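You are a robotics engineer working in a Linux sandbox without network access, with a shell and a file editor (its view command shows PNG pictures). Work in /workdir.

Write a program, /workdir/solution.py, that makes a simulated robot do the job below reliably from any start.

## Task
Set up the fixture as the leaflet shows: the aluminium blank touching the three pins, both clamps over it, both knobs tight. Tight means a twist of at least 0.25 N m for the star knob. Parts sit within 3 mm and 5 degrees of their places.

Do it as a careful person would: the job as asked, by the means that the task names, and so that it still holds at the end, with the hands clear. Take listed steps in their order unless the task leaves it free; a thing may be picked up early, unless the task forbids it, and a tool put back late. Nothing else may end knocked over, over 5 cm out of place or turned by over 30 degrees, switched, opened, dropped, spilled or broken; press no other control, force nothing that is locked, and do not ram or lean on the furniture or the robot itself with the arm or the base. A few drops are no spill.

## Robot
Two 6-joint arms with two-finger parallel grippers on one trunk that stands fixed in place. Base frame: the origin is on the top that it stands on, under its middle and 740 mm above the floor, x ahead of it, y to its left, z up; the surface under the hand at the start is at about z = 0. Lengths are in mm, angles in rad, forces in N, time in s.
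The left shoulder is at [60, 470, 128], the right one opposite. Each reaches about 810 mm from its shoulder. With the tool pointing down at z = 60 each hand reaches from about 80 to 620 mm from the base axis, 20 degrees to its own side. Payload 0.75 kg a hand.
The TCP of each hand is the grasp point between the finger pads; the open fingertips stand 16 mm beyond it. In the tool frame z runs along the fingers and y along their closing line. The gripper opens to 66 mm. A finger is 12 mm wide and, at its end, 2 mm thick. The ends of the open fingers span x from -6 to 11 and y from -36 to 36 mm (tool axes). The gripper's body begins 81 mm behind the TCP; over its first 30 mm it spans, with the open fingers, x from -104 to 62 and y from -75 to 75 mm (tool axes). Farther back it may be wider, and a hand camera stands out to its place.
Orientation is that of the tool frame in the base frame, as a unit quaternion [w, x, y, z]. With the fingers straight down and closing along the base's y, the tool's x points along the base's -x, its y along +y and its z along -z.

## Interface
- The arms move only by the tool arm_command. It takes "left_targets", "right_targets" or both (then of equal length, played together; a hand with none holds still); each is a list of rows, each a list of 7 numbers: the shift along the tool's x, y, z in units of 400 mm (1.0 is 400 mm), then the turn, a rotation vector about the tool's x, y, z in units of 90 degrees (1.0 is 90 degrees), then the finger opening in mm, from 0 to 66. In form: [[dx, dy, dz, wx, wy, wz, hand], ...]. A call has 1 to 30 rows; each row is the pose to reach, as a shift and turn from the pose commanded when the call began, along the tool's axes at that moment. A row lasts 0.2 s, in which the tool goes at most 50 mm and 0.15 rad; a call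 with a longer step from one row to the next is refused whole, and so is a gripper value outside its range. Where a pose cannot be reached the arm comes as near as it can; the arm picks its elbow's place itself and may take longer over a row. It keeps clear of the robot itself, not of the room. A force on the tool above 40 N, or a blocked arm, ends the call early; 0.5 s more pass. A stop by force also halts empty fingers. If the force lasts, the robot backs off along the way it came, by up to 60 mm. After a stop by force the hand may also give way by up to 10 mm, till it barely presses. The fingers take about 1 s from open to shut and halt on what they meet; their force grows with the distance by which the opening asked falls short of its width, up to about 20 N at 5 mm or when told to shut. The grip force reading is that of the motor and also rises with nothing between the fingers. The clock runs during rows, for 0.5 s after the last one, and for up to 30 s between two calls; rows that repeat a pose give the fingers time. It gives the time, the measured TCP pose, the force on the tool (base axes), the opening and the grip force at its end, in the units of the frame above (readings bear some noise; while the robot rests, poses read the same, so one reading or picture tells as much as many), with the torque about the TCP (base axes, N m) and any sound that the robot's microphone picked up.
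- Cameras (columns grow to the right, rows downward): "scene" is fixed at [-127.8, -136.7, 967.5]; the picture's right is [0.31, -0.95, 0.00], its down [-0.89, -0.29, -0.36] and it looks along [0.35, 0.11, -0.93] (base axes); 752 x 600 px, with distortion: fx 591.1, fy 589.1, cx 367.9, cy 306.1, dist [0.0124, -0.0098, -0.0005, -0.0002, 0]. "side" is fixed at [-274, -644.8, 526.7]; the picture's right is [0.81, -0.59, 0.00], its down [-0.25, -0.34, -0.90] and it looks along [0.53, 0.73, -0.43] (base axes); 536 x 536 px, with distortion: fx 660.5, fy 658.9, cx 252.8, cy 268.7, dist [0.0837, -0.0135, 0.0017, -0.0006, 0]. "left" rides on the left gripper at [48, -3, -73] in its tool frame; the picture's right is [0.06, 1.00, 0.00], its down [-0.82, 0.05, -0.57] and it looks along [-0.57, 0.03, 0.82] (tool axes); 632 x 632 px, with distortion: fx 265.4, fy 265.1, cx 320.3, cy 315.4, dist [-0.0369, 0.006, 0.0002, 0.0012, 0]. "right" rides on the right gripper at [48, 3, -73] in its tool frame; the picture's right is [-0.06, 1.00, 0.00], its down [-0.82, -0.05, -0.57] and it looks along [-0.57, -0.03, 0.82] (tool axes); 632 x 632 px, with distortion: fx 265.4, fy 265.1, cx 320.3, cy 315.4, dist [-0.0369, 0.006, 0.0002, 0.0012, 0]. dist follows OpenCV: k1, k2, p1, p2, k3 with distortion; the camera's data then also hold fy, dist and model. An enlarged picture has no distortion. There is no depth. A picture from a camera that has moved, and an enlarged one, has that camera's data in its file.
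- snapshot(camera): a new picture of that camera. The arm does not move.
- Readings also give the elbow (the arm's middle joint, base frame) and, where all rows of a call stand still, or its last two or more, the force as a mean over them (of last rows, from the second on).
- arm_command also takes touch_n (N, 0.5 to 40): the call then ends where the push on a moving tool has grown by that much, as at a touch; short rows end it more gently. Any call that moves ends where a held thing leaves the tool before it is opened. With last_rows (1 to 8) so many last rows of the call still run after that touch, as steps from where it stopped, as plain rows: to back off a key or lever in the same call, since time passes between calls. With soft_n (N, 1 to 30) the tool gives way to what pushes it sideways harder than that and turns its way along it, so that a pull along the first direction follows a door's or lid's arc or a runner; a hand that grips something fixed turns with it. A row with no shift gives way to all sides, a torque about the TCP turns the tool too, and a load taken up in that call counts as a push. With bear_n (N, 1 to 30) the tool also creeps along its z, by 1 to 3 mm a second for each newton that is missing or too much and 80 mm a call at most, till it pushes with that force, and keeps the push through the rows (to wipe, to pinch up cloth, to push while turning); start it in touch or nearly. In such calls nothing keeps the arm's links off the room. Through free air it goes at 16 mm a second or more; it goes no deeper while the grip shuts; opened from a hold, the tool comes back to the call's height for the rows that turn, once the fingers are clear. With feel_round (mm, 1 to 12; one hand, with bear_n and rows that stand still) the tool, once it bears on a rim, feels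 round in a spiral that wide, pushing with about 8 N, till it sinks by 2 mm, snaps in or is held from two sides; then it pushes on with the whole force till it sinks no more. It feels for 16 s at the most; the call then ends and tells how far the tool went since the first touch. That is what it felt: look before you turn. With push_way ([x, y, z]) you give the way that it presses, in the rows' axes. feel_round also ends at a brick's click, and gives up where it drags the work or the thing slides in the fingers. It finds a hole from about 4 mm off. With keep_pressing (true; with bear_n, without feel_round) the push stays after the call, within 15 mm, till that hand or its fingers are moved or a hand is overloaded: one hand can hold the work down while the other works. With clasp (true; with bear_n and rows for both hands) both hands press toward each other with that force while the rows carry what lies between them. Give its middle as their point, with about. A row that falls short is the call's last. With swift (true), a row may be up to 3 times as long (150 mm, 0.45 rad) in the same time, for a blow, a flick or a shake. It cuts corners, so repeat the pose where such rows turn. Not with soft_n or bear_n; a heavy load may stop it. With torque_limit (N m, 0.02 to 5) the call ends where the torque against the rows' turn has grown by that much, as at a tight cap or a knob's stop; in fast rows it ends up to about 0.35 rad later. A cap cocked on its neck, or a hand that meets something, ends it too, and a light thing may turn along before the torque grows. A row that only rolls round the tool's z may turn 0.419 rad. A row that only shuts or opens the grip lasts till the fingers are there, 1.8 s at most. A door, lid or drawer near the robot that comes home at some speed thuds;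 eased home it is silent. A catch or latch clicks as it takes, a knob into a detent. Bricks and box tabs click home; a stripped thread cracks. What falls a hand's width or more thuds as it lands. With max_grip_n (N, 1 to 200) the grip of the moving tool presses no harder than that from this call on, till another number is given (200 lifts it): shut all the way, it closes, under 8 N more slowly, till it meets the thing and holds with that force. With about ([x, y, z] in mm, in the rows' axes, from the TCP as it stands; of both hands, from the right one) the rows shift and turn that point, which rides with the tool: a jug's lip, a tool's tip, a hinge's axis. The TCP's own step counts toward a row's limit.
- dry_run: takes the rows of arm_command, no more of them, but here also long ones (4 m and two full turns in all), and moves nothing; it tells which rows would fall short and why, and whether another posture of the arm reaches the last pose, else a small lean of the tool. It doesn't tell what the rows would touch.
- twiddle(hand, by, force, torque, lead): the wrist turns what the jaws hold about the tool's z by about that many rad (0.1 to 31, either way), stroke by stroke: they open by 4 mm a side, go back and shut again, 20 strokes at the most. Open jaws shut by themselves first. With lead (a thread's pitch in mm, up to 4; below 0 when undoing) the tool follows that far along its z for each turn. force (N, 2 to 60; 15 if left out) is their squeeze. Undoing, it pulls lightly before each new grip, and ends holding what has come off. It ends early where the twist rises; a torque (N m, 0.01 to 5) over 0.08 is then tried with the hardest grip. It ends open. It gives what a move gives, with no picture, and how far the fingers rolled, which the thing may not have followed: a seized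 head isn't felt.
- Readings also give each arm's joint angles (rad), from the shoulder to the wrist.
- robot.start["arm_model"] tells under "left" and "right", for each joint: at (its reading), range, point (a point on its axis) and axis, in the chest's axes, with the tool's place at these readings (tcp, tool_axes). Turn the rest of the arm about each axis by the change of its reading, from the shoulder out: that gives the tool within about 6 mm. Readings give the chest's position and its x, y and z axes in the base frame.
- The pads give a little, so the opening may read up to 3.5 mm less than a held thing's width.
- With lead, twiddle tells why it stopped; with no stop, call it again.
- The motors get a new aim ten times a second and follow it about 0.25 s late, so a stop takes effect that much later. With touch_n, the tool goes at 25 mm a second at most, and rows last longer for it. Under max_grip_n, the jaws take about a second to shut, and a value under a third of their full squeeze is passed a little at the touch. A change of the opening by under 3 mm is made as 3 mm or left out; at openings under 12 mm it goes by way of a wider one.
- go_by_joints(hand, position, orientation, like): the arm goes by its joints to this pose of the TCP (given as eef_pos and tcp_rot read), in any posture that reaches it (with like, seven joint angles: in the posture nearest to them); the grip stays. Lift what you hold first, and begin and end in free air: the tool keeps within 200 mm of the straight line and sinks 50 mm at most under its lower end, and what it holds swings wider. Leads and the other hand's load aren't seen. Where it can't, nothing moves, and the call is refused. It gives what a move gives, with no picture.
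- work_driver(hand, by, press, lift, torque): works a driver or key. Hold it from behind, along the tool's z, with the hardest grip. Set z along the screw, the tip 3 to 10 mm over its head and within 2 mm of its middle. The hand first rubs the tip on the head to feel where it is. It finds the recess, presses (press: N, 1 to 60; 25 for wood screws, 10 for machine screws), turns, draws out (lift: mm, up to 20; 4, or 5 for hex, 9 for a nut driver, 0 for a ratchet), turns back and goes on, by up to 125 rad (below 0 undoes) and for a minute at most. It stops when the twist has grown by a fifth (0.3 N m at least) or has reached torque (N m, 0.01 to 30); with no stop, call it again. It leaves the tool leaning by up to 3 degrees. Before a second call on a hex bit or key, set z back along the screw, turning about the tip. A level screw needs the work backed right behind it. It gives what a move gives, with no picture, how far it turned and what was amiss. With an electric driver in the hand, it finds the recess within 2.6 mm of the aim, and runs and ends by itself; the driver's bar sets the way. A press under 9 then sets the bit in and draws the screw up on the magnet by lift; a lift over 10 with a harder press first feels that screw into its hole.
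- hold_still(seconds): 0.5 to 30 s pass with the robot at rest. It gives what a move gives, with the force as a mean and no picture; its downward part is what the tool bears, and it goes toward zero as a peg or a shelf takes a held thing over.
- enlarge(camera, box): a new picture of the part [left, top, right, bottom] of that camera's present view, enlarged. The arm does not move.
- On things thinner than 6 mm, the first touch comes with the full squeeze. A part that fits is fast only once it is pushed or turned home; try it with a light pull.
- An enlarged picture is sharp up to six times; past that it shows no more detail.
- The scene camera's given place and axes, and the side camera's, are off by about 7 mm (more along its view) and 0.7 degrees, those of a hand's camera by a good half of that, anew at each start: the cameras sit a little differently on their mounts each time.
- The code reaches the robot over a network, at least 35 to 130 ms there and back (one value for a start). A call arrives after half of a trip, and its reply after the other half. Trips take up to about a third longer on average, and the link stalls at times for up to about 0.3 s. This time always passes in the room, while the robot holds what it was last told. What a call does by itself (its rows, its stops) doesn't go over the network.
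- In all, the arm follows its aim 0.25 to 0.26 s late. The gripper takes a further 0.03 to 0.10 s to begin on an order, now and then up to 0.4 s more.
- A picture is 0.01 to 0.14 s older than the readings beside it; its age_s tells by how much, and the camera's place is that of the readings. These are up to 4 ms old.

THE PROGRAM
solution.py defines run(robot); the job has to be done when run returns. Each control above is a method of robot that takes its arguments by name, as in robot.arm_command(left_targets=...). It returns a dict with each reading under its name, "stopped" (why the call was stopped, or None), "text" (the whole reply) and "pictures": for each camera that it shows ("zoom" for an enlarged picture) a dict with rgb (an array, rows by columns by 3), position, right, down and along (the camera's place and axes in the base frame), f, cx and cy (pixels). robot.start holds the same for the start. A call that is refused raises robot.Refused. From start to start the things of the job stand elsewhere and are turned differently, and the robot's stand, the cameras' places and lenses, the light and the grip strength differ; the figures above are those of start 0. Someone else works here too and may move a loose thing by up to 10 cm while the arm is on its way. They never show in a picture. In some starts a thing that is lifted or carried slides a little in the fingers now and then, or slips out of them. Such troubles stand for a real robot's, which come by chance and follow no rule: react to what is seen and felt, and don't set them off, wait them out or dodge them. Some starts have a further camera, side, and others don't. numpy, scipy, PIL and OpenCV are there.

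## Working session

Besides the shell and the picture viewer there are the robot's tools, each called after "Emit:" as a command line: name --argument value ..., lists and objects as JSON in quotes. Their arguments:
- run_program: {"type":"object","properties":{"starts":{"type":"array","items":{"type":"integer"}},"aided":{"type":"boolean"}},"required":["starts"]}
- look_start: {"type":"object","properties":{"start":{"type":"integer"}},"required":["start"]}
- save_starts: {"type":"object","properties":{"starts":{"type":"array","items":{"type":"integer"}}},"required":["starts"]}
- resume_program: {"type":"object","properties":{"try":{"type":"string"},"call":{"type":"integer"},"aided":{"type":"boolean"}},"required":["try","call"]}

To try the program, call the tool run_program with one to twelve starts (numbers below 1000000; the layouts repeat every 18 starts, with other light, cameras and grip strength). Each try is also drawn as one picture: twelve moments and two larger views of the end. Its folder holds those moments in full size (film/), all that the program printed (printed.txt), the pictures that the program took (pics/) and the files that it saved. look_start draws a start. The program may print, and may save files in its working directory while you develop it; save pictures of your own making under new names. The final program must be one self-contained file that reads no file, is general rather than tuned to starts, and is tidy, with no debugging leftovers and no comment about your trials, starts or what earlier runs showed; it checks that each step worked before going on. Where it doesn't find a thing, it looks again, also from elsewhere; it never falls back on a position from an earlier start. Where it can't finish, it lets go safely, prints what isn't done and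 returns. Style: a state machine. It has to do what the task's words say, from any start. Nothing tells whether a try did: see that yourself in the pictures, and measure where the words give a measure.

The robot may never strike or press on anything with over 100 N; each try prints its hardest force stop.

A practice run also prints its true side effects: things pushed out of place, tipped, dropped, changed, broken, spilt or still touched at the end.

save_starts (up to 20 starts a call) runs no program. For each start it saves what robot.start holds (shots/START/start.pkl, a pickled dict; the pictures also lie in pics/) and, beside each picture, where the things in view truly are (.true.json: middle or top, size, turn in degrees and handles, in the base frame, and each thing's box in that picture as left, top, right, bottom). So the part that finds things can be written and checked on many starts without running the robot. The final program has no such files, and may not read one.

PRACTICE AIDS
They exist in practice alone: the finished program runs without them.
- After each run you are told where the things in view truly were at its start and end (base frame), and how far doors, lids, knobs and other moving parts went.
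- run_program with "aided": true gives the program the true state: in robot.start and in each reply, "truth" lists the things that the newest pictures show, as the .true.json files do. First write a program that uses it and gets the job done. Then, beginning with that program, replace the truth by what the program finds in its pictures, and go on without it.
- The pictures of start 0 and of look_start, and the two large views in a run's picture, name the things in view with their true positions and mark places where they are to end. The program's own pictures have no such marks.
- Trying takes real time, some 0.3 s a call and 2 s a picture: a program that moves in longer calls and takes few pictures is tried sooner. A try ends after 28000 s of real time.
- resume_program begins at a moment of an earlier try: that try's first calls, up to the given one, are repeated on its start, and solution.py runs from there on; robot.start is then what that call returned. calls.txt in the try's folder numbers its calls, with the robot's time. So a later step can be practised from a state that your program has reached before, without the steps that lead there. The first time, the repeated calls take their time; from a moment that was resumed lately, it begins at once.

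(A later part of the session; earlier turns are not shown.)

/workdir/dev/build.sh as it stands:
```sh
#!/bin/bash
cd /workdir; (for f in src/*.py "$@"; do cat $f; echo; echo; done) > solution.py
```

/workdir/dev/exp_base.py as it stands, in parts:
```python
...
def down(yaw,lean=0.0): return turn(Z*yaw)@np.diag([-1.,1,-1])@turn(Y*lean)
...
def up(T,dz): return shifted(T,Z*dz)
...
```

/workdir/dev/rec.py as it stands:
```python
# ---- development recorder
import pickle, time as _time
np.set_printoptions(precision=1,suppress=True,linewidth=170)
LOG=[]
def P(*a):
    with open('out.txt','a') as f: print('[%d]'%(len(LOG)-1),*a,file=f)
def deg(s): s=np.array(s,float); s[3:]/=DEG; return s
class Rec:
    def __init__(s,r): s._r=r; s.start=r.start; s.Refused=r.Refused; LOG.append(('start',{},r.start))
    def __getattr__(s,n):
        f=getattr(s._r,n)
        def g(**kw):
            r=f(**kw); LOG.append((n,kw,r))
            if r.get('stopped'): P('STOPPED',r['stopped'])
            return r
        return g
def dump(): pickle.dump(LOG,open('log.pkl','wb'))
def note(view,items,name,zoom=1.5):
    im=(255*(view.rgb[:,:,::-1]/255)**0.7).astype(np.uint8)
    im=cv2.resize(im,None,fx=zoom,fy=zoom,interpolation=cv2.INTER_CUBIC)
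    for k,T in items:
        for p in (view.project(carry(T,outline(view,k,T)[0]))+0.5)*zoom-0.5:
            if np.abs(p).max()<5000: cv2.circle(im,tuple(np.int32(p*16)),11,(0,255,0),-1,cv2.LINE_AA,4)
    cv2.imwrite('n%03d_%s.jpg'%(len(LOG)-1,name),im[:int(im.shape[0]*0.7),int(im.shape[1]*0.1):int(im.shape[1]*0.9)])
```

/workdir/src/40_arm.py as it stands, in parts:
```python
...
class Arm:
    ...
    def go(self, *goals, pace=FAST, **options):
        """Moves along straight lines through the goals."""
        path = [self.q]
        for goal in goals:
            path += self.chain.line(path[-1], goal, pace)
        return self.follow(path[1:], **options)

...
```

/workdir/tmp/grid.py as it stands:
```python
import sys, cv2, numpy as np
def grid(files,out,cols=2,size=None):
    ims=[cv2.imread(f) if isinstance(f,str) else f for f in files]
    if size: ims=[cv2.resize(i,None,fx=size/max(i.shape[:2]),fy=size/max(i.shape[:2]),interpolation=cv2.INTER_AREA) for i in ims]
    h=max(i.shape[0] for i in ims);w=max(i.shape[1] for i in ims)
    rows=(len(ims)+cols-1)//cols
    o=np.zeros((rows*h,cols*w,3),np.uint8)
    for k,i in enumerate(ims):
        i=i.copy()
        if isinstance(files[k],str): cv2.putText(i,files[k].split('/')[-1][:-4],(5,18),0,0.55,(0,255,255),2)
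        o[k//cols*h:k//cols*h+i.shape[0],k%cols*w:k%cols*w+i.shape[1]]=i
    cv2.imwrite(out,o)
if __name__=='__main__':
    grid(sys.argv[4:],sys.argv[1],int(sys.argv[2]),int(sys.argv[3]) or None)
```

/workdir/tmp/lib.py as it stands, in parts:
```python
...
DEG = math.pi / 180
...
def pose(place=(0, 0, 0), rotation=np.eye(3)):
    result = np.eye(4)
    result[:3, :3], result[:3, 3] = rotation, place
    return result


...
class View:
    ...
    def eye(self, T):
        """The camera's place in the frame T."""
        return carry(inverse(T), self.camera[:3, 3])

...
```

```bash
cd /workdir && cut -c1-150 runs/009_start22/out.txt
```

```text
[2] fingers True
[4] plate 0.88 556 0
[6] plate 0.93 586 [ 6.2 -0.6  0.5  0.1 -0.3 -0.1]
[8] plate 0.92 633 [ 2.   1.8  0.8 -0.1 -0.2  0. ]
[11] A2 seen 0.74 [ 3.3 -2.4 -0.1 -0.  -0.  -0. ]
[15] A2 seen 0.81 [ 0.1 -0.2 -0.2 -0.  -0.   0. ] arm [-0.2  0.8 -1.3  0.2  0.1  0.7]
[18] arm [ 0.8 -0.3 -0.5  0.1 -0.1  0.1]
[20] width 14.8 21.4 arm [ 0.9 -2.4  1.3 -0.6 -0.2  0.3]
[22] A2_held 0.89 36 [ 0.1 -2.5 -0.1 -0.6 -0.2 -0. ] [ 5.   0.4 40.2] w 14.8
[26] A2_al0 0.89 36 [-0.  -0.2  0.1  0.4  0.2 -0. ] [ 5.   0.1 40.3] w 14.8
[26] plate 0.86 533 [ 1.1  0.1  0.5  0.2  0.1 -0. ]
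[26] to go [ -0.1   0.7 -27.6  -0.    0.3  -0.3]
[32] A2_al1 0.94 35 [-0.3  0.   0.2  0.4 -0.3  0. ] [ 4.8  0.2 40.5] w 14.8
[32] plate 0.87 526 [ 0.9 -0.3  1.1 -0.  -0.1 -0. ]
[32] to go [  0.6   1.2 -22.4  -0.3   0.    0. ]
[38] A2_al2 0.97 34 [-0.1 -0.   0.1  0.3  0.  -0. ] [ 4.7  0.1 40.6] w 14.8
[38] plate 0.87 476 [-0.2 -0.4  0.4  0.   0.1  0. ]
[38] to go [ -0.8   0.2 -15.9  -0.1  -0.1  -0. ]
[39] sink 12 [ 1.8  0.7 12.2 -0.1 -0.2  0.1] [ 1.1 -0.3  2.5] 14.8
[40] sink 8 [ 2.2  0.1 11.9 -0.3 -0.3  0.3] [ 2.2 -3.4  9.7] 14.8
[41] sink 4 [ 1.8  0.4  9.8 -0.5 -0.6  0.1] [ 2.7 -2.2 13.8] 14.8
[42] sink -1 [-0.4  0.9  0.2  0.3  0.1 -0.1] [ 0.2  2.6 13.4] 14.8
[43] A2_in 0.03 33 [-2.  -1.1 -0.  -0.7  0.3  0. ] [ 2.7 -0.9 40.6] w 14.8
[46] plate 0.81 598 [-0.6  0.5 -0.2  0.2  0.  -0.1]
[46] final A2 0.48 [-3.8  0.1 -0.5 -0.1 -4.1  0. ]
[50] A4 seen 0.62 [-3.4 -5.2 -0.1 -0.  -0.  -0. ]
[56] A4 seen 0.69 [ 0.1  0.3 -0.1  0.  -0.  -0. ] arm [-0.3 -1.3  1.6 -0.3  0.1 -0.1]
[57] arm [ 0.6  0.1 -0.4 -0.1 -0.  -0. ]
[59] width 14.8 21.4 arm [ 0.6  0.3 -1.4  0.   0.  -0. ]
[61] A4_held 0.95 40 [-0.2  0.2  1.   0.8 -1.   0. ] [ 6.4 -0.1 38.6] w 14.8
[64] A4_al0 0.95 39 [ 0.1  0.1 -0.  -0.4  0.3 -0. ] [ 6.5  0.  38.6] w 14.8
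[64] plate 0.83 679 [-0.4  0.1 -0.1  0.2 -0.1  0. ]
[64] to go [ -1.2   0.8 -28.7   0.2  -0.7  -0.3]
[66] A4_al1 1.00 38 [-0.1  0.   0.1 -0.3  0.1 -0. ] [ 6.4  0.1 38.7] w 14.8
[66] plate 0.88 624 [-0.  -0.5  1.   0.  -0.2 -0. ]
[66] to go [  0.9  -0.7 -20.   -0.3  -0.5   0.1]
[70] A4_al2 0.97 38 [-0.   0.   0.2 -0.1  0.4 -0. ] [ 6.4  0.1 38.9] w 14.8
[70] plate 0.87 591 [-0.1 -0.2  0.5  0.  -0.2 -0. ]
[70] to go [ -0.5   0.1 -16.3   0.3  -0.3  -0.1]
[71] sink 12 [ 0.7  1.4 11.  -0.1 -0.1  0.2] [ 2.1 -4.2  2.1] 14.8
[72] sink 8 [-0.4  0.3 11.1 -0.1  0.   0.1] [-4.7  8.6 -0.9] 14.8
[73] sink 4 [ 0.2  0.   2.3  0.3 -0.2 -0.1] [ 2.1 -1.5  1.6] 14.8
[74] sink -1 [ 0.2  0.6  0.6  0.   0.2 -0.1] [ 0.9 -2.1  2.3] 14.8
[75] A4_in 0.87 38 [-0.1  0.  -0.  -0.1 -0.4  0. ] [ 6.3  0.1 38.8] w 14.8
[78] plate 0.78 734 [ 0.2 -0.2 -0.2 -0.  -0.  -0. ]
[78] final A4 0.76 [ 0.1  0.  -0.9 -0.1 -0.   0. ]
[81] B1 seen 0.76 [ 1.1 -5.8 -0.2 -0.  -0.   0. ]
[85] B1 seen 0.83 [ 0.5 -0.1 -0.2 -0.  -0.   0. ] arm [ 0.2 -0.4  1.  -0.3 -0.  -0.2]
[87] arm [ 0.   0.  -0.5  0.1 -0.   0.1]
[89] width 14.8 21.2 arm [ 0.1  0.4 -1.   0.1 -0.1  0.1]
[91] B1_held 1.00 28 [-0.4  0.4  0.2  0.2 -0.9  0. ] [ 1.8  0.  38.2] w 14.8
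[95] B1_al0 0.96 27 [-0.   0.1  0.4  0.  -2.1 -0. ] [ 1.8  0.1 38.6] w 14.8
[95] plate 0.83 472 [ 0.4  0.2  0.2  0.1  0.1 -0. ]
[95] to go [ -0.9  -0.3 -28.8  -1.   -1.7  -0.3]
[98] B1_al1 1.00 28 [-0.1  0.   0.1  0.  -0.1 -0. ] [ 1.7  0.1 38.6] w 14.8
[98] plate 0.82 438 [-0.6  0.1 -0.5  0.2  0.2 -0. ]
[98] to go [ -0.2  -0.6 -21.9  -0.4  -0.1   0.1]
[104] B1_al2 1.00 27 [ 0.  -0.1  0.1  0.1  0.1 -0. ] [ 1.7  0.  38.7] w 14.8
[104] plate 0.86 422 [ 0.3  0.6 -0.3  0.2  0.2  0.1]
[104] to go [  1.9  -0.4 -16.   -0.1  -0.2  -0. ]
[105] sink 12 [-0.4 -0.6 13.6 -0.3  0.  -0.1] [ 0.7 -0.4  1.9] 14.8
[106] sink 8 [ 0.9 -0.3 12.6 -0.2 -0.1 -0. ] [-2.   1.3  8. ] 14.8
[107] sink 4 [ 1.5 -0.6  0.5  0.   0.   0.1] [1.3 0.5 6.4] 14.8
[108] sink -1 [ 1.5 -1.1  1.  -0.4 -0.2  0.2] [ 4.6 -7.9  1.4] 14.8
[109] B1_in 0.89 28 [-1.9 -0.1  0.3 -0.  -2.8 -0. ] [-0.2 -0.1 39. ] w 14.8
[112] plate 0.79 502 [ 0.3  0.2 -0.6  0.1  0.1  0.1]
[112] final B1 0.73 [-0.2  0.1 -1.4  0.2  0.5  0. ]
[116] blank seen 0.27 [-2.  -4.2  1.2  0.2 -0.2 -0.5]
[120] blank seen 0.28 [ 1.4 -0.7 -0.4 -0.1  0.  -0.1] arm [-0.1 -1.   0.9  0.   0.3 -0.2]
[123] arm [-2.2  2.4 -4.2  0.5  0.6 -0.2]
[125] width 19.9 20.7 arm [ 0.5  0.5 -4.9  0.1  0.1  0.3]
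[127] blank_held 0.14 185 [-0.3 -0.   1.5 -0.  -0.7  0.3] [4.5 0.1 8.6] w 19.6
[130] blank_al0 0.23 183 [-0.   0.7 -0.9  0.1  0.9  0.4] [4.4 0.8 7.8] w 19.6
[130] plate 0.87 179 [-1.2  0.3  0.4  0.1 -0.1 -0.1]
[130] to go [ -3.2  -1.  -42.4   0.2  -0.7   0.1]
[134] blank_al1 0.20 183 [-0.2 -0.8 -0.9  0.1 -2.  -0.1] [ 4.2 -0.   6.8] w 19.6
[134] plate 0.87 174 [-1.7  0.4 -0.4  0.3 -0.1 -0.2]
[134] to go [ -0.1   1.8 -33.2   1.    1.9  -0.1]
[139] blank_al2 0.22 183 [-0.1 -0.9 -0.1  0.2  3.1 -0.2] [ 4.2 -0.9  6.7] w 19.6
[139] plate 0.89 165 [-1.1  0.2  0.   0.2 -0.  -0.2]
[139] to go [  0.6   0.6 -28.   -0.9  -2.9  -0.5]
[140] sink 15 [-0.1 -1.3 27.1 -0.8 -0.1 -0.2] [ 4.3 -5.8  6.6] 19.6
[141] sink 6 [ 2.5 -3.7 15.6 -1.1 -1.  -0. ] [-1.5  5.7 16.7] 19.9
[142] sink 1.5 [ 1.6 -3.4  5.3 -0.8 -0.3  0. ] [ 1.3 -3.5 17. ] 19.6
[143] blank_down 0.05 184 [ 0.3  0.   0.5  0.   0.4 -0.2] [ 4.5 -0.9  7.2] w 19.6
[144] push [0, 5, 1.5] [-0.7  1.3  4.4] [ 1.  -2.7 11. ]
[145] push [-5, 5, 1.5] [-2.7  2.7  4.6] [ 11.2 -10.5  11.7]
[146] push [-8, 8, 1.5] [-4.1  8.3  3. ] [ 15.1 -11.2  10.8]
[147] push [-12, 12, 1.5] [-6.5 16.4  0.3] [ 17.7 -12.5  11.3]
[148] push [-8, 8, -1.5] [-6.7 17.  -1.1] [-0.7  6.  18.8]
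[151] plate 0.85 454 [ 0.2  0.5 -1.2  0.1  0.   0. ]
[151] final blank 0.38 [-0.2  4.1 -0.  -0.   0.   2.2]
[153] fingers True
[155] plate 0.85 383 [ 3.6 -6.3 -1.2 -2.9 -1.   2.7]
[157] plate 0.64 354 [ 0.4  2.1  0.8  0.2  0.2 -0. ]
[159] plate 0.81 315 [-1.2  1.1 -1.3 -0.3 -0.9 -0. ]
[162] clampD3 seen 0.99 [ 6.3 -1.8  0.2 -0.7  1.7  0.3]
[165] clampD3 seen 1.00 [-0.2  0.6  0.2  0.5 -0.6 -0.1] arm [ 0.8  0.5 -1.  -0.2  0.  -0. ]
[167] arm [ 0.  -0.6 -0.6  0.2 -0.2  0.2]
[169] width 23.5 21.2 arm [ 0.1 -0.8 -1.   0.2 -0.2  0.2]
[171] clampD3_held 1.00 106 [-0.5  0.1 -0.6  0.7 -0.4 -0.1] [-5.5  0.  36.7] w 23.5
[171] roll (array([ 1.1,  0.6,  1.3, -0. ,  1.3,  3. ]), np.float64(97.9668043116439))
[175] clampD3_al0 1.00 123 [ 0.5 -0.2 -0.4  0.1  0.9  0.1] [-4.9 -0.2 36.3] w 23.5
[175] plate 0.83 324 [-0.3  1.2  1.2 -0.2  0.3  0. ]
[175] to go [ -0.    0.8 -40.   -1.    0.2   0.2]
[177] clampD3_al1 1.00 123 [-0.2  0.   0.1  0.1  0.   0. ] [-5.1 -0.1 36.4] w 23.5
[177] plate 0.86 317 [-0.1 -0.2 -0.2 -0.2  0.1 -0.1]
[177] to go [  0.7  -0.2 -37.6  -0.1  -0.1   0.3]
[180] clampD3_al2 1.00 123 [ 0.   0.   0.  -0.1  0.1  0. ] [-5.1 -0.1 36.4] w 23.5
[180] plate 0.88 302 [ 0.2  0.8  1.1  0.1 -0.   0.1]
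[180] to go [  0.7   1.  -29.7   0.3   0.1  -0.1]
[181] sink 27 [-0.6 -0.7 27.1 -0.3  0.3 -0. ] [-1.8 -3.3  0.4] 23.5
[182] sink 22 [ 0.1  0.6 21.1  0.1  0.1 -0.1] [1.1 1.4 1.4] 23.5
[183] sink 15 [ 0.3  0.6 17.5  0.2 -0.  -0.1] [ 0.7 -0.1  1.5] 23.5
[184] sink 5 [-0.   0.   3.9  0.1  0.1 -0.1] [0.  0.3 1.9] 23.5
[185] sink -1 [ 0.3  0.1 -0.9 -0.2 -0.3  0.2] [-0.1 -0.1  4.7] 23.5
[188] plate 0.84 313 [-0.3  0.7  0.7  0.1  0.   0.1]
[188] final clampD3 0.93 [ 2.  -0.6 -1.1 -1.1 -3.2  1.7]
[192] clampB6 seen 1.00 [ 5.9 -0.3 -1.7  0.   0.2  0.2]
[194] clampB6 seen 1.00 [-0.9 -0.2 -0.5 -0.2  0.   0. ] arm [ 0.2 -0.4 -1.4 -0.1  0.4  0.2]
[197] arm [ 1.8 -0.1 20.7  0.1  0.3  0. ]
[199] width 0.0 16.4 arm [ 1.4  0.3 20.1  0.4  0.3 -0. ]
[201] clampB6_held 0.09 81 [-2.   0.2  0.2  0.1  4.9 -0.2] [ 1.3  1.  57.1] w 0.0
[201] roll (array([ 1. ,  0.8,  0.8, -0.1,  1.5,  1.3]), np.float64(26.15404947867296))
[204] clampB6_al0 0.00 84 [ 0.  0.  0. -0.  0. -0.] [ 1.3  1.  57.1] w 0.0
[204] plate 0.88 426 [ 0.1 -0.1  1.1 -0.   0.2  0. ]
[204] to go [  0.   -0.4 -40.7   0.1   0.4   0.2]
[210] clampB6_al1 0.00 84 [0. 0. 0. 0. 0. 0.] [ 1.3  1.  57.1] w 0.0
[210] plate 0.89 332 [-0.2 -0.1 -0.1 -0.2  0.2  0. ]
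[210] to go [  0.3   0.3 -36.4  -0.    0.    0. ]
[212] clampB6_al2 0.00 84 [0. 0. 0. 0. 0. 0.] [ 1.3  1.  57.1] w 0.0
[212] plate 0.88 329 [-0.3 -0.6  0.1 -0.1  0.3  0. ]
[212] to go [  0.1  -0.3 -31.8  -0.    0.1   0. ]
[213] sink 27 [-0.4  0.8 27.  -0.2  0.1  0. ] [-2.4 -3.4  0.9] 0.0
[214] sink 22 [ 0.1 -0.2 20.8 -0.2  0.2 -0. ] [10.1 14.7  1. ] 0.0
[215] sink 15 [ 0.9 -0.9 15.1  0.  -0.3 -0.1] [ 6.9  9.1 -0.3] 0.0
[216] sink 5 [ 0.3  2.   8.1  0.5 -0.2 -0. ] [3.4 4.8 6. ] 0.0
[217] sink -1 [ 0.2  2.   7.9  1.  -0.6  0.1] [ 3.4  8.5 10.5] 0.0
[220] plate 0.91 314 [ 1.5 -0.1  0.7 -0.  -0.1 -0. ]
[220] final clampB6 0.00 [ 0. -0. -0.  0. -0.  0.]
[223] knobD3 seen 0.86 [ 7.8 -1.  -0.3 -0.1 -0.1  0.1]
[225] knobD3 seen 0.83 [-0.4  0.1 -0.3 -0.  -0.1  0.1] arm [-0.1  0.5  1.2  0.2 -0.1 -0.2]
[226] arm [ 0.5 -0.  -0.1 -0.   0.1  0.1]
[228] width 32.5 21.3 arm [ 0.2 -0.2 -0.7  0.   0.1  0.1]
[230] knobD3_held 0.85 89 [-0.1  0.3  0.6  0.  -1.2 -0. ] [ 1.2  0.4 26.9] w 32.5
[234] knobD3_al0 0.85 86 [-1.1 -0.2  0.3 -0.5  0.   1.6] [ 0.   0.2 27.2] w 32.2
[234] plate 0.78 306 [ 0.1  0.6  0.7 -0.   0.   0.1]
[234] to go [  3.1   0.4 -13.9   0.4   0.2   1.4]
[236] knobD3_al1 0.85 86 [0.  0.  0.1 0.1 0.2 0.3] [ 0.   0.2 27.3] w 32.2
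[236] plate 0.76 309 [ 0.1 -0.3  0.1 -0.   0.1  0.1]
[236] to go [ -0.3  -0.4 -10.4  -0.1   0.1   0.6]
[239] knobD3_al2 0.83 86 [ 0.  -0.1 -0.   0.1  0.2  0.1] [ 0.1  0.2 27.3] w 32.2
[239] plate 0.75 397 [ 0.3 -0.4  0.  -0.1  0.   0.1]
[239] to go [ 0.   0.2 -1.9 -0.2 -0.   0.2]
[240] sink 0 [ 0.8 -0.9  0.5  0.1 -0.2 -0.1] [-3.7 -6.2  0. ] 32.2
[241] sink -3 [ 0.4  0.4 -1.4  0.1 -0.1 -0.1] [-4.3 -8.9  2.2] 32.2
[242] sink -6 [-0.3 -0.2 -7.8 -0.3  0.2  0. ] [ 0.9 -0.6  2.2] 32.2
[243] sink -9 [-0.4 -0.3 -9.   0.1  0.   0.1] [3.9 7.3 1.7] 32.2
[244] knob_on 0.69 86 [-0.4 -0.  -0.3  0.  -1.9  0.1] [-0.3  0.2 27. ] w 32.2
```

```bash
cd /workdir/runs/009_start22 && python3 ../../tmp/grid.py ../../tmp/a.png 4 480 n04[36]*.jpg n116*.jpg n124*.jpg n127*.jpg n139*.jpg n143*.jpg n151*.jpg n171*.jpg n180*.jpg n188*.jpg n192*.jpg n198*.jpg n230*.jpg n239*.jpg n244*.jpg
```

```text
(no output)
```

View /workdir/tmp/a.png

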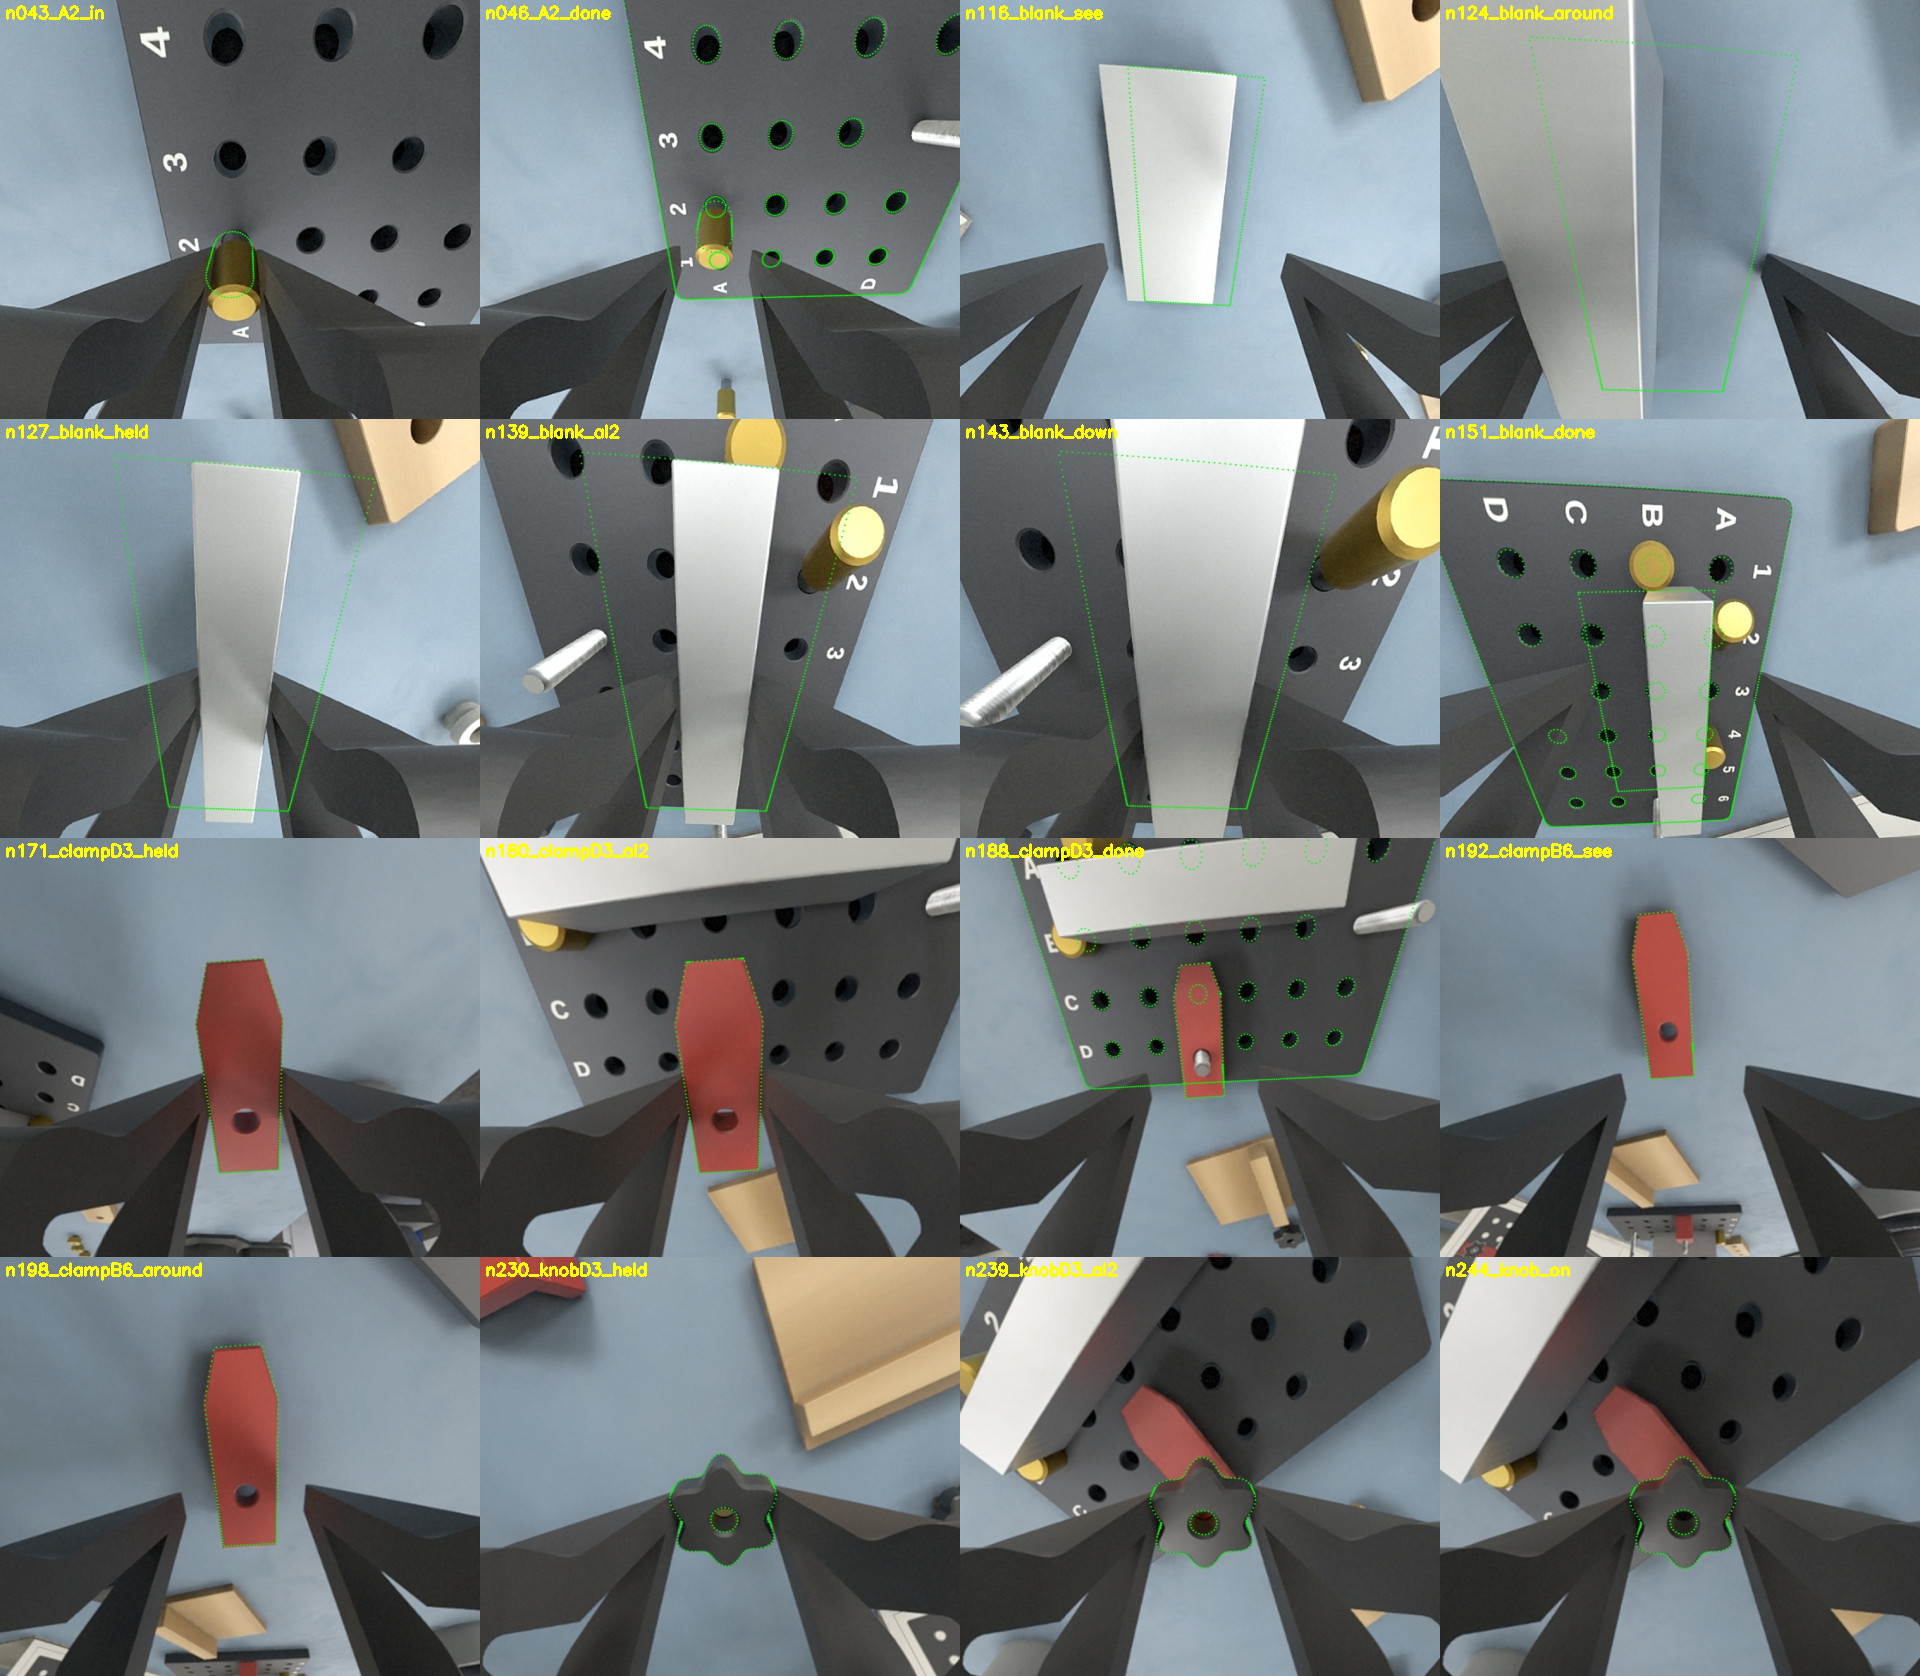

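```bash
cd /workdir && python3 - <<'E'
import pickle
L=pickle.load(open('runs/009_start22/log.pkl','rb'))
for i in (195,197): print(L[i][2]['text'].replace('\n',' | ')[:330]); print([l for l in L[i][2]['text'].split('\n') if not l.startswith(('left_','right_','chest','time','truth'))][:3])
p=L[8][2]['pictures']['left']; print({k:v for k,v in p.items() if k!='rgb'})
E
cat > dev/e2.py <<'E'
def main(e,robot):
    a=e.L; T=pose([60,0,190],down(0)); T=pose([60+340,470-340,150],down(-45*DEG)); a.go(up(T,20),T)
    def series(tag,axis,step,rows,n):
        out=[]
        for k in range(n):
            before=a.last
            r=e.r.arm_command(left_targets=[list(np.eye(6)[axis]*step*(j+1)/rows/400)+[66] for j in range(rows)]); a.last=np.array(r['left_eef_pos'])
            out.append(T[:3,:3].T@(a.last-before))
        out=np.array(out); P(tag,axis,step,rows,out[:,axis].round(1).tolist(),'sd',out[n//3:].std(0).round(2).tolist())
    a.last=np.array(LOG[-1][2]['left_eef_pos'])
    series('',1,0.5,1,30); series('',1,-0.5,5,30); series('',1,2,20,12); series('',1,-0.2,1,45); series('',1,2,1,15)
    series('',0,0.5,1,24); series('',0,-0.5,5,24)
E
dev/build.sh dev/rec.py dev/exp_base.py dev/e2.py
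```

```text
time_s: 291.3 | left_eef_pos: [269.4, 480.6, 284.2] | left_tcp_rot: [-0.012, -0.041, 0.999, 0.026] | left_force: [-0.3, -0.5, -0.5] | left_moment: [0.02, 0.0, 0.02] | left_grip_width: 59.9 | left_grasp_force: 0.0 | left_joint angles: [-0.002, -0.457, 0.0, 1.826, -0.052, 1.801, 0.068] | left_elbow: [-19.1, 470.0, 424.0] | right_e
["right hand out of reach, approached as far as the arm can: row 1 (row 1: the arm would meet the robot's body; short by 5.0 mm and 0.0 rad)", "right joints allow a turn about the tool's z of: [1.047, 0.0]"]
time_s: 292.8 | left_eef_pos: [269.6, 480.4, 284.3] | left_tcp_rot: [-0.012, -0.041, 0.999, 0.026] | left_force: [0.7, 0.3, 0.3] | left_moment: [-0.01, 0.01, 0.02] | left_grip_width: 59.9 | left_grasp_force: 0.2 | left_joint angles: [-0.002, -0.457, 0.0, 1.826, -0.052, 1.801, 0.068] | left_elbow: [-19.1, 470.0, 424.0] | right_ee
["right hand out of reach, approached as far as the arm can: row 1 (row 1: the arm would meet the robot's body; short by 10.0 mm and 0.0 rad)", "right joints allow a turn about the tool's z of: [1.047, 0.0]"]
{'position': array([287.7,  89.4, 179.3]), 'right': array([ 0.6856, -0.7083,  0.1681]), 'down': array([-0.6548, -0.499 ,  0.5677]), 'along': array([-0.3182, -0.4993, -0.8059]), 'f': 265.4, 'cx': 320.3, 'cy': 315.4, 'fy': 265.1, 'dist': array([-0.0369,  0.006 ,  0.0002,  0.0012,  0.    ]), 'model': 'radial', 'age_s': 0.04}
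```

Emit:
run_program --starts '[4]' --aided true

```text
start 4: the program ran to its end; ended at 244 s after 181 calls; force stops 0; side effects: none; picture: runs/010_start4/film.png
truly, at the start (base frame, mm): fixture plate middle [317.0, -2.0, 32.0], turned -19.0 degrees; locating pin middle [148.0, 183.0, 19.0], turned 11.0 degrees; locating pin middle [150.0, -9.0, 19.0], turned -97.0 degrees; locating pin middle [134.0, 108.0, 19.0], turned -15.0 degrees; aluminium blank middle [368.0, 261.0, 10.0], turned -130.0 degrees; strap clamp middle [123.0, -86.0, 7.0], turned -162.0 degrees; strap clamp middle [185.0, -353.0, 7.0], turned 164.0 degrees; star knob middle [302.0, -292.0, 11.0], turned 158.0 degrees; star knob middle [394.0, -162.0, 11.0], turned -80.0 degrees; clamp rest middle [275.0, -195.0, 14.0], turned -90.0 degrees; fixture leaflet middle [571.0, -7.0, 133.0], turned -87.0 degrees; pin rack middle [248.0, 210.0, 9.0], turned -90.0 degrees; brass thumb nut middle [328.0, 430.0, 8.0], turned -90.0 degrees
truly, at the end (base frame, mm): fixture plate middle [317.0, -2.0, 32.0], turned -19.0 degrees; locating pin middle [148.0, 183.0, 19.0], turned 11.0 degrees; locating pin middle [150.0, -9.0, 19.0], turned -97.0 degrees; locating pin middle [134.0, 108.0, 19.0], turned -15.0 degrees; aluminium blank middle [368.0, 261.0, 10.0], turned -130.0 degrees; strap clamp middle [123.0, -86.0, 7.0], turned -162.0 degrees; strap clamp middle [185.0, -353.0, 7.0], turned 164.0 degrees; star knob middle [302.0, -292.0, 11.0], turned 158.0 degrees; star knob middle [394.0, -162.0, 11.0], turned -80.0 degrees; fixture leaflet middle [571.0, -7.0, 133.0], turned -87.0 degrees; pin rack middle [248.0, 210.0, 9.0], turned -90.0 degrees; clamp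 rest middle [275.0, -195.0, 14.0], turned -90.0 degrees; brass thumb nut middle [328.0, 430.0, 8.0], turned -90.0 degrees; brass thumb nut middle [338.0, 560.0, 8.0], turned -90.0 degrees; steel roller middle [268.0, 547.0, 20.0], turned -90.0 degrees
```

```bash
cd /workdir && cat runs/010_start4/out.txt | tr -d ','
```

```text
[31]  1 0.5 1 [0.0 -0.1 0.4 0.6 0.1 0.3 0.5 0.1 0.6 0.1 0.1 0.7 0.1 0.7 0.7 1.0 0.1 0.6 0.1 0.9 0.2 0.8 1.1 0.9 0.1 0.1 0.1 1.3 0.1 0.1] sd [0.15 0.42 0.11]
[61]  1 -0.5 5 [0.1 0.4 0.1 0.0 0.1 0.1 0.0 -0.1 0.0 -0.1 0.0 -0.1 -0.1 -0.8 -0.1 -0.1 -0.5 -0.5 -0.9 -0.2 -0.5 -1.1 -0.6 -0.6 -0.1 -0.2 -0.6 -1.1 -0.2 -0.1] sd [0.2 0.34 0.11]
[73]  1 2 20 [-0.3 0.0 0.3 1.6 1.8 2.8 2.4 1.3 1.8 1.8 3.0 1.6] sd [0.18 0.56 0.11]
[118]  1 -0.2 1 [0.1 0.1 0.0 0.1 0.1 0.0 0.1 0.1 0.0 0.0 0.1 0.0 0.0 -0.1 0.0 -0.1 0.0 0.0 0.0 -0.1 -0.1 0.0 0.0 -0.1 0.0 0.0 -0.1 0.0 -0.1 -0.5 -0.2 -0.1 -0.1 -0.1 -0.1 0.0 -0.8 -0.1 -0.1 -0.1 -0.4 -0.1 -0.1 -0.1 -0.1] sd [0.08 0.17 0.09]
[133]  1 2 1 [-0.1 -0.1 0.1 1.1 2.3 1.1 3.5 1.5 1.6 1.8 2.4 2.8 1.2 1.7 2.8] sd [0.22 0.76 0.14]
[157]  0 0.5 1 [-0.1 -0.0 -0.1 0.1 -0.1 0.0 0.8 0.1 0.8 0.1 1.1 0.1 1.1 0.1 1.1 0.1 0.1 0.1 0.8 0.6 0.1 0.1 1.7 0.6] sd [0.5 0.11 0.5]
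[181]  0 -0.5 5 [0.1 0.1 0.0 -0.1 0.2 -0.4 -0.2 -1.1 -0.7 -0.2 -0.1 -0.2 -0.4 -1.1 -0.1 -0.4 -0.2 -0.9 -0.1 -1.0 -0.1 -0.8 -0.2 -0.8] sd [0.35 0.1 0.6]
```

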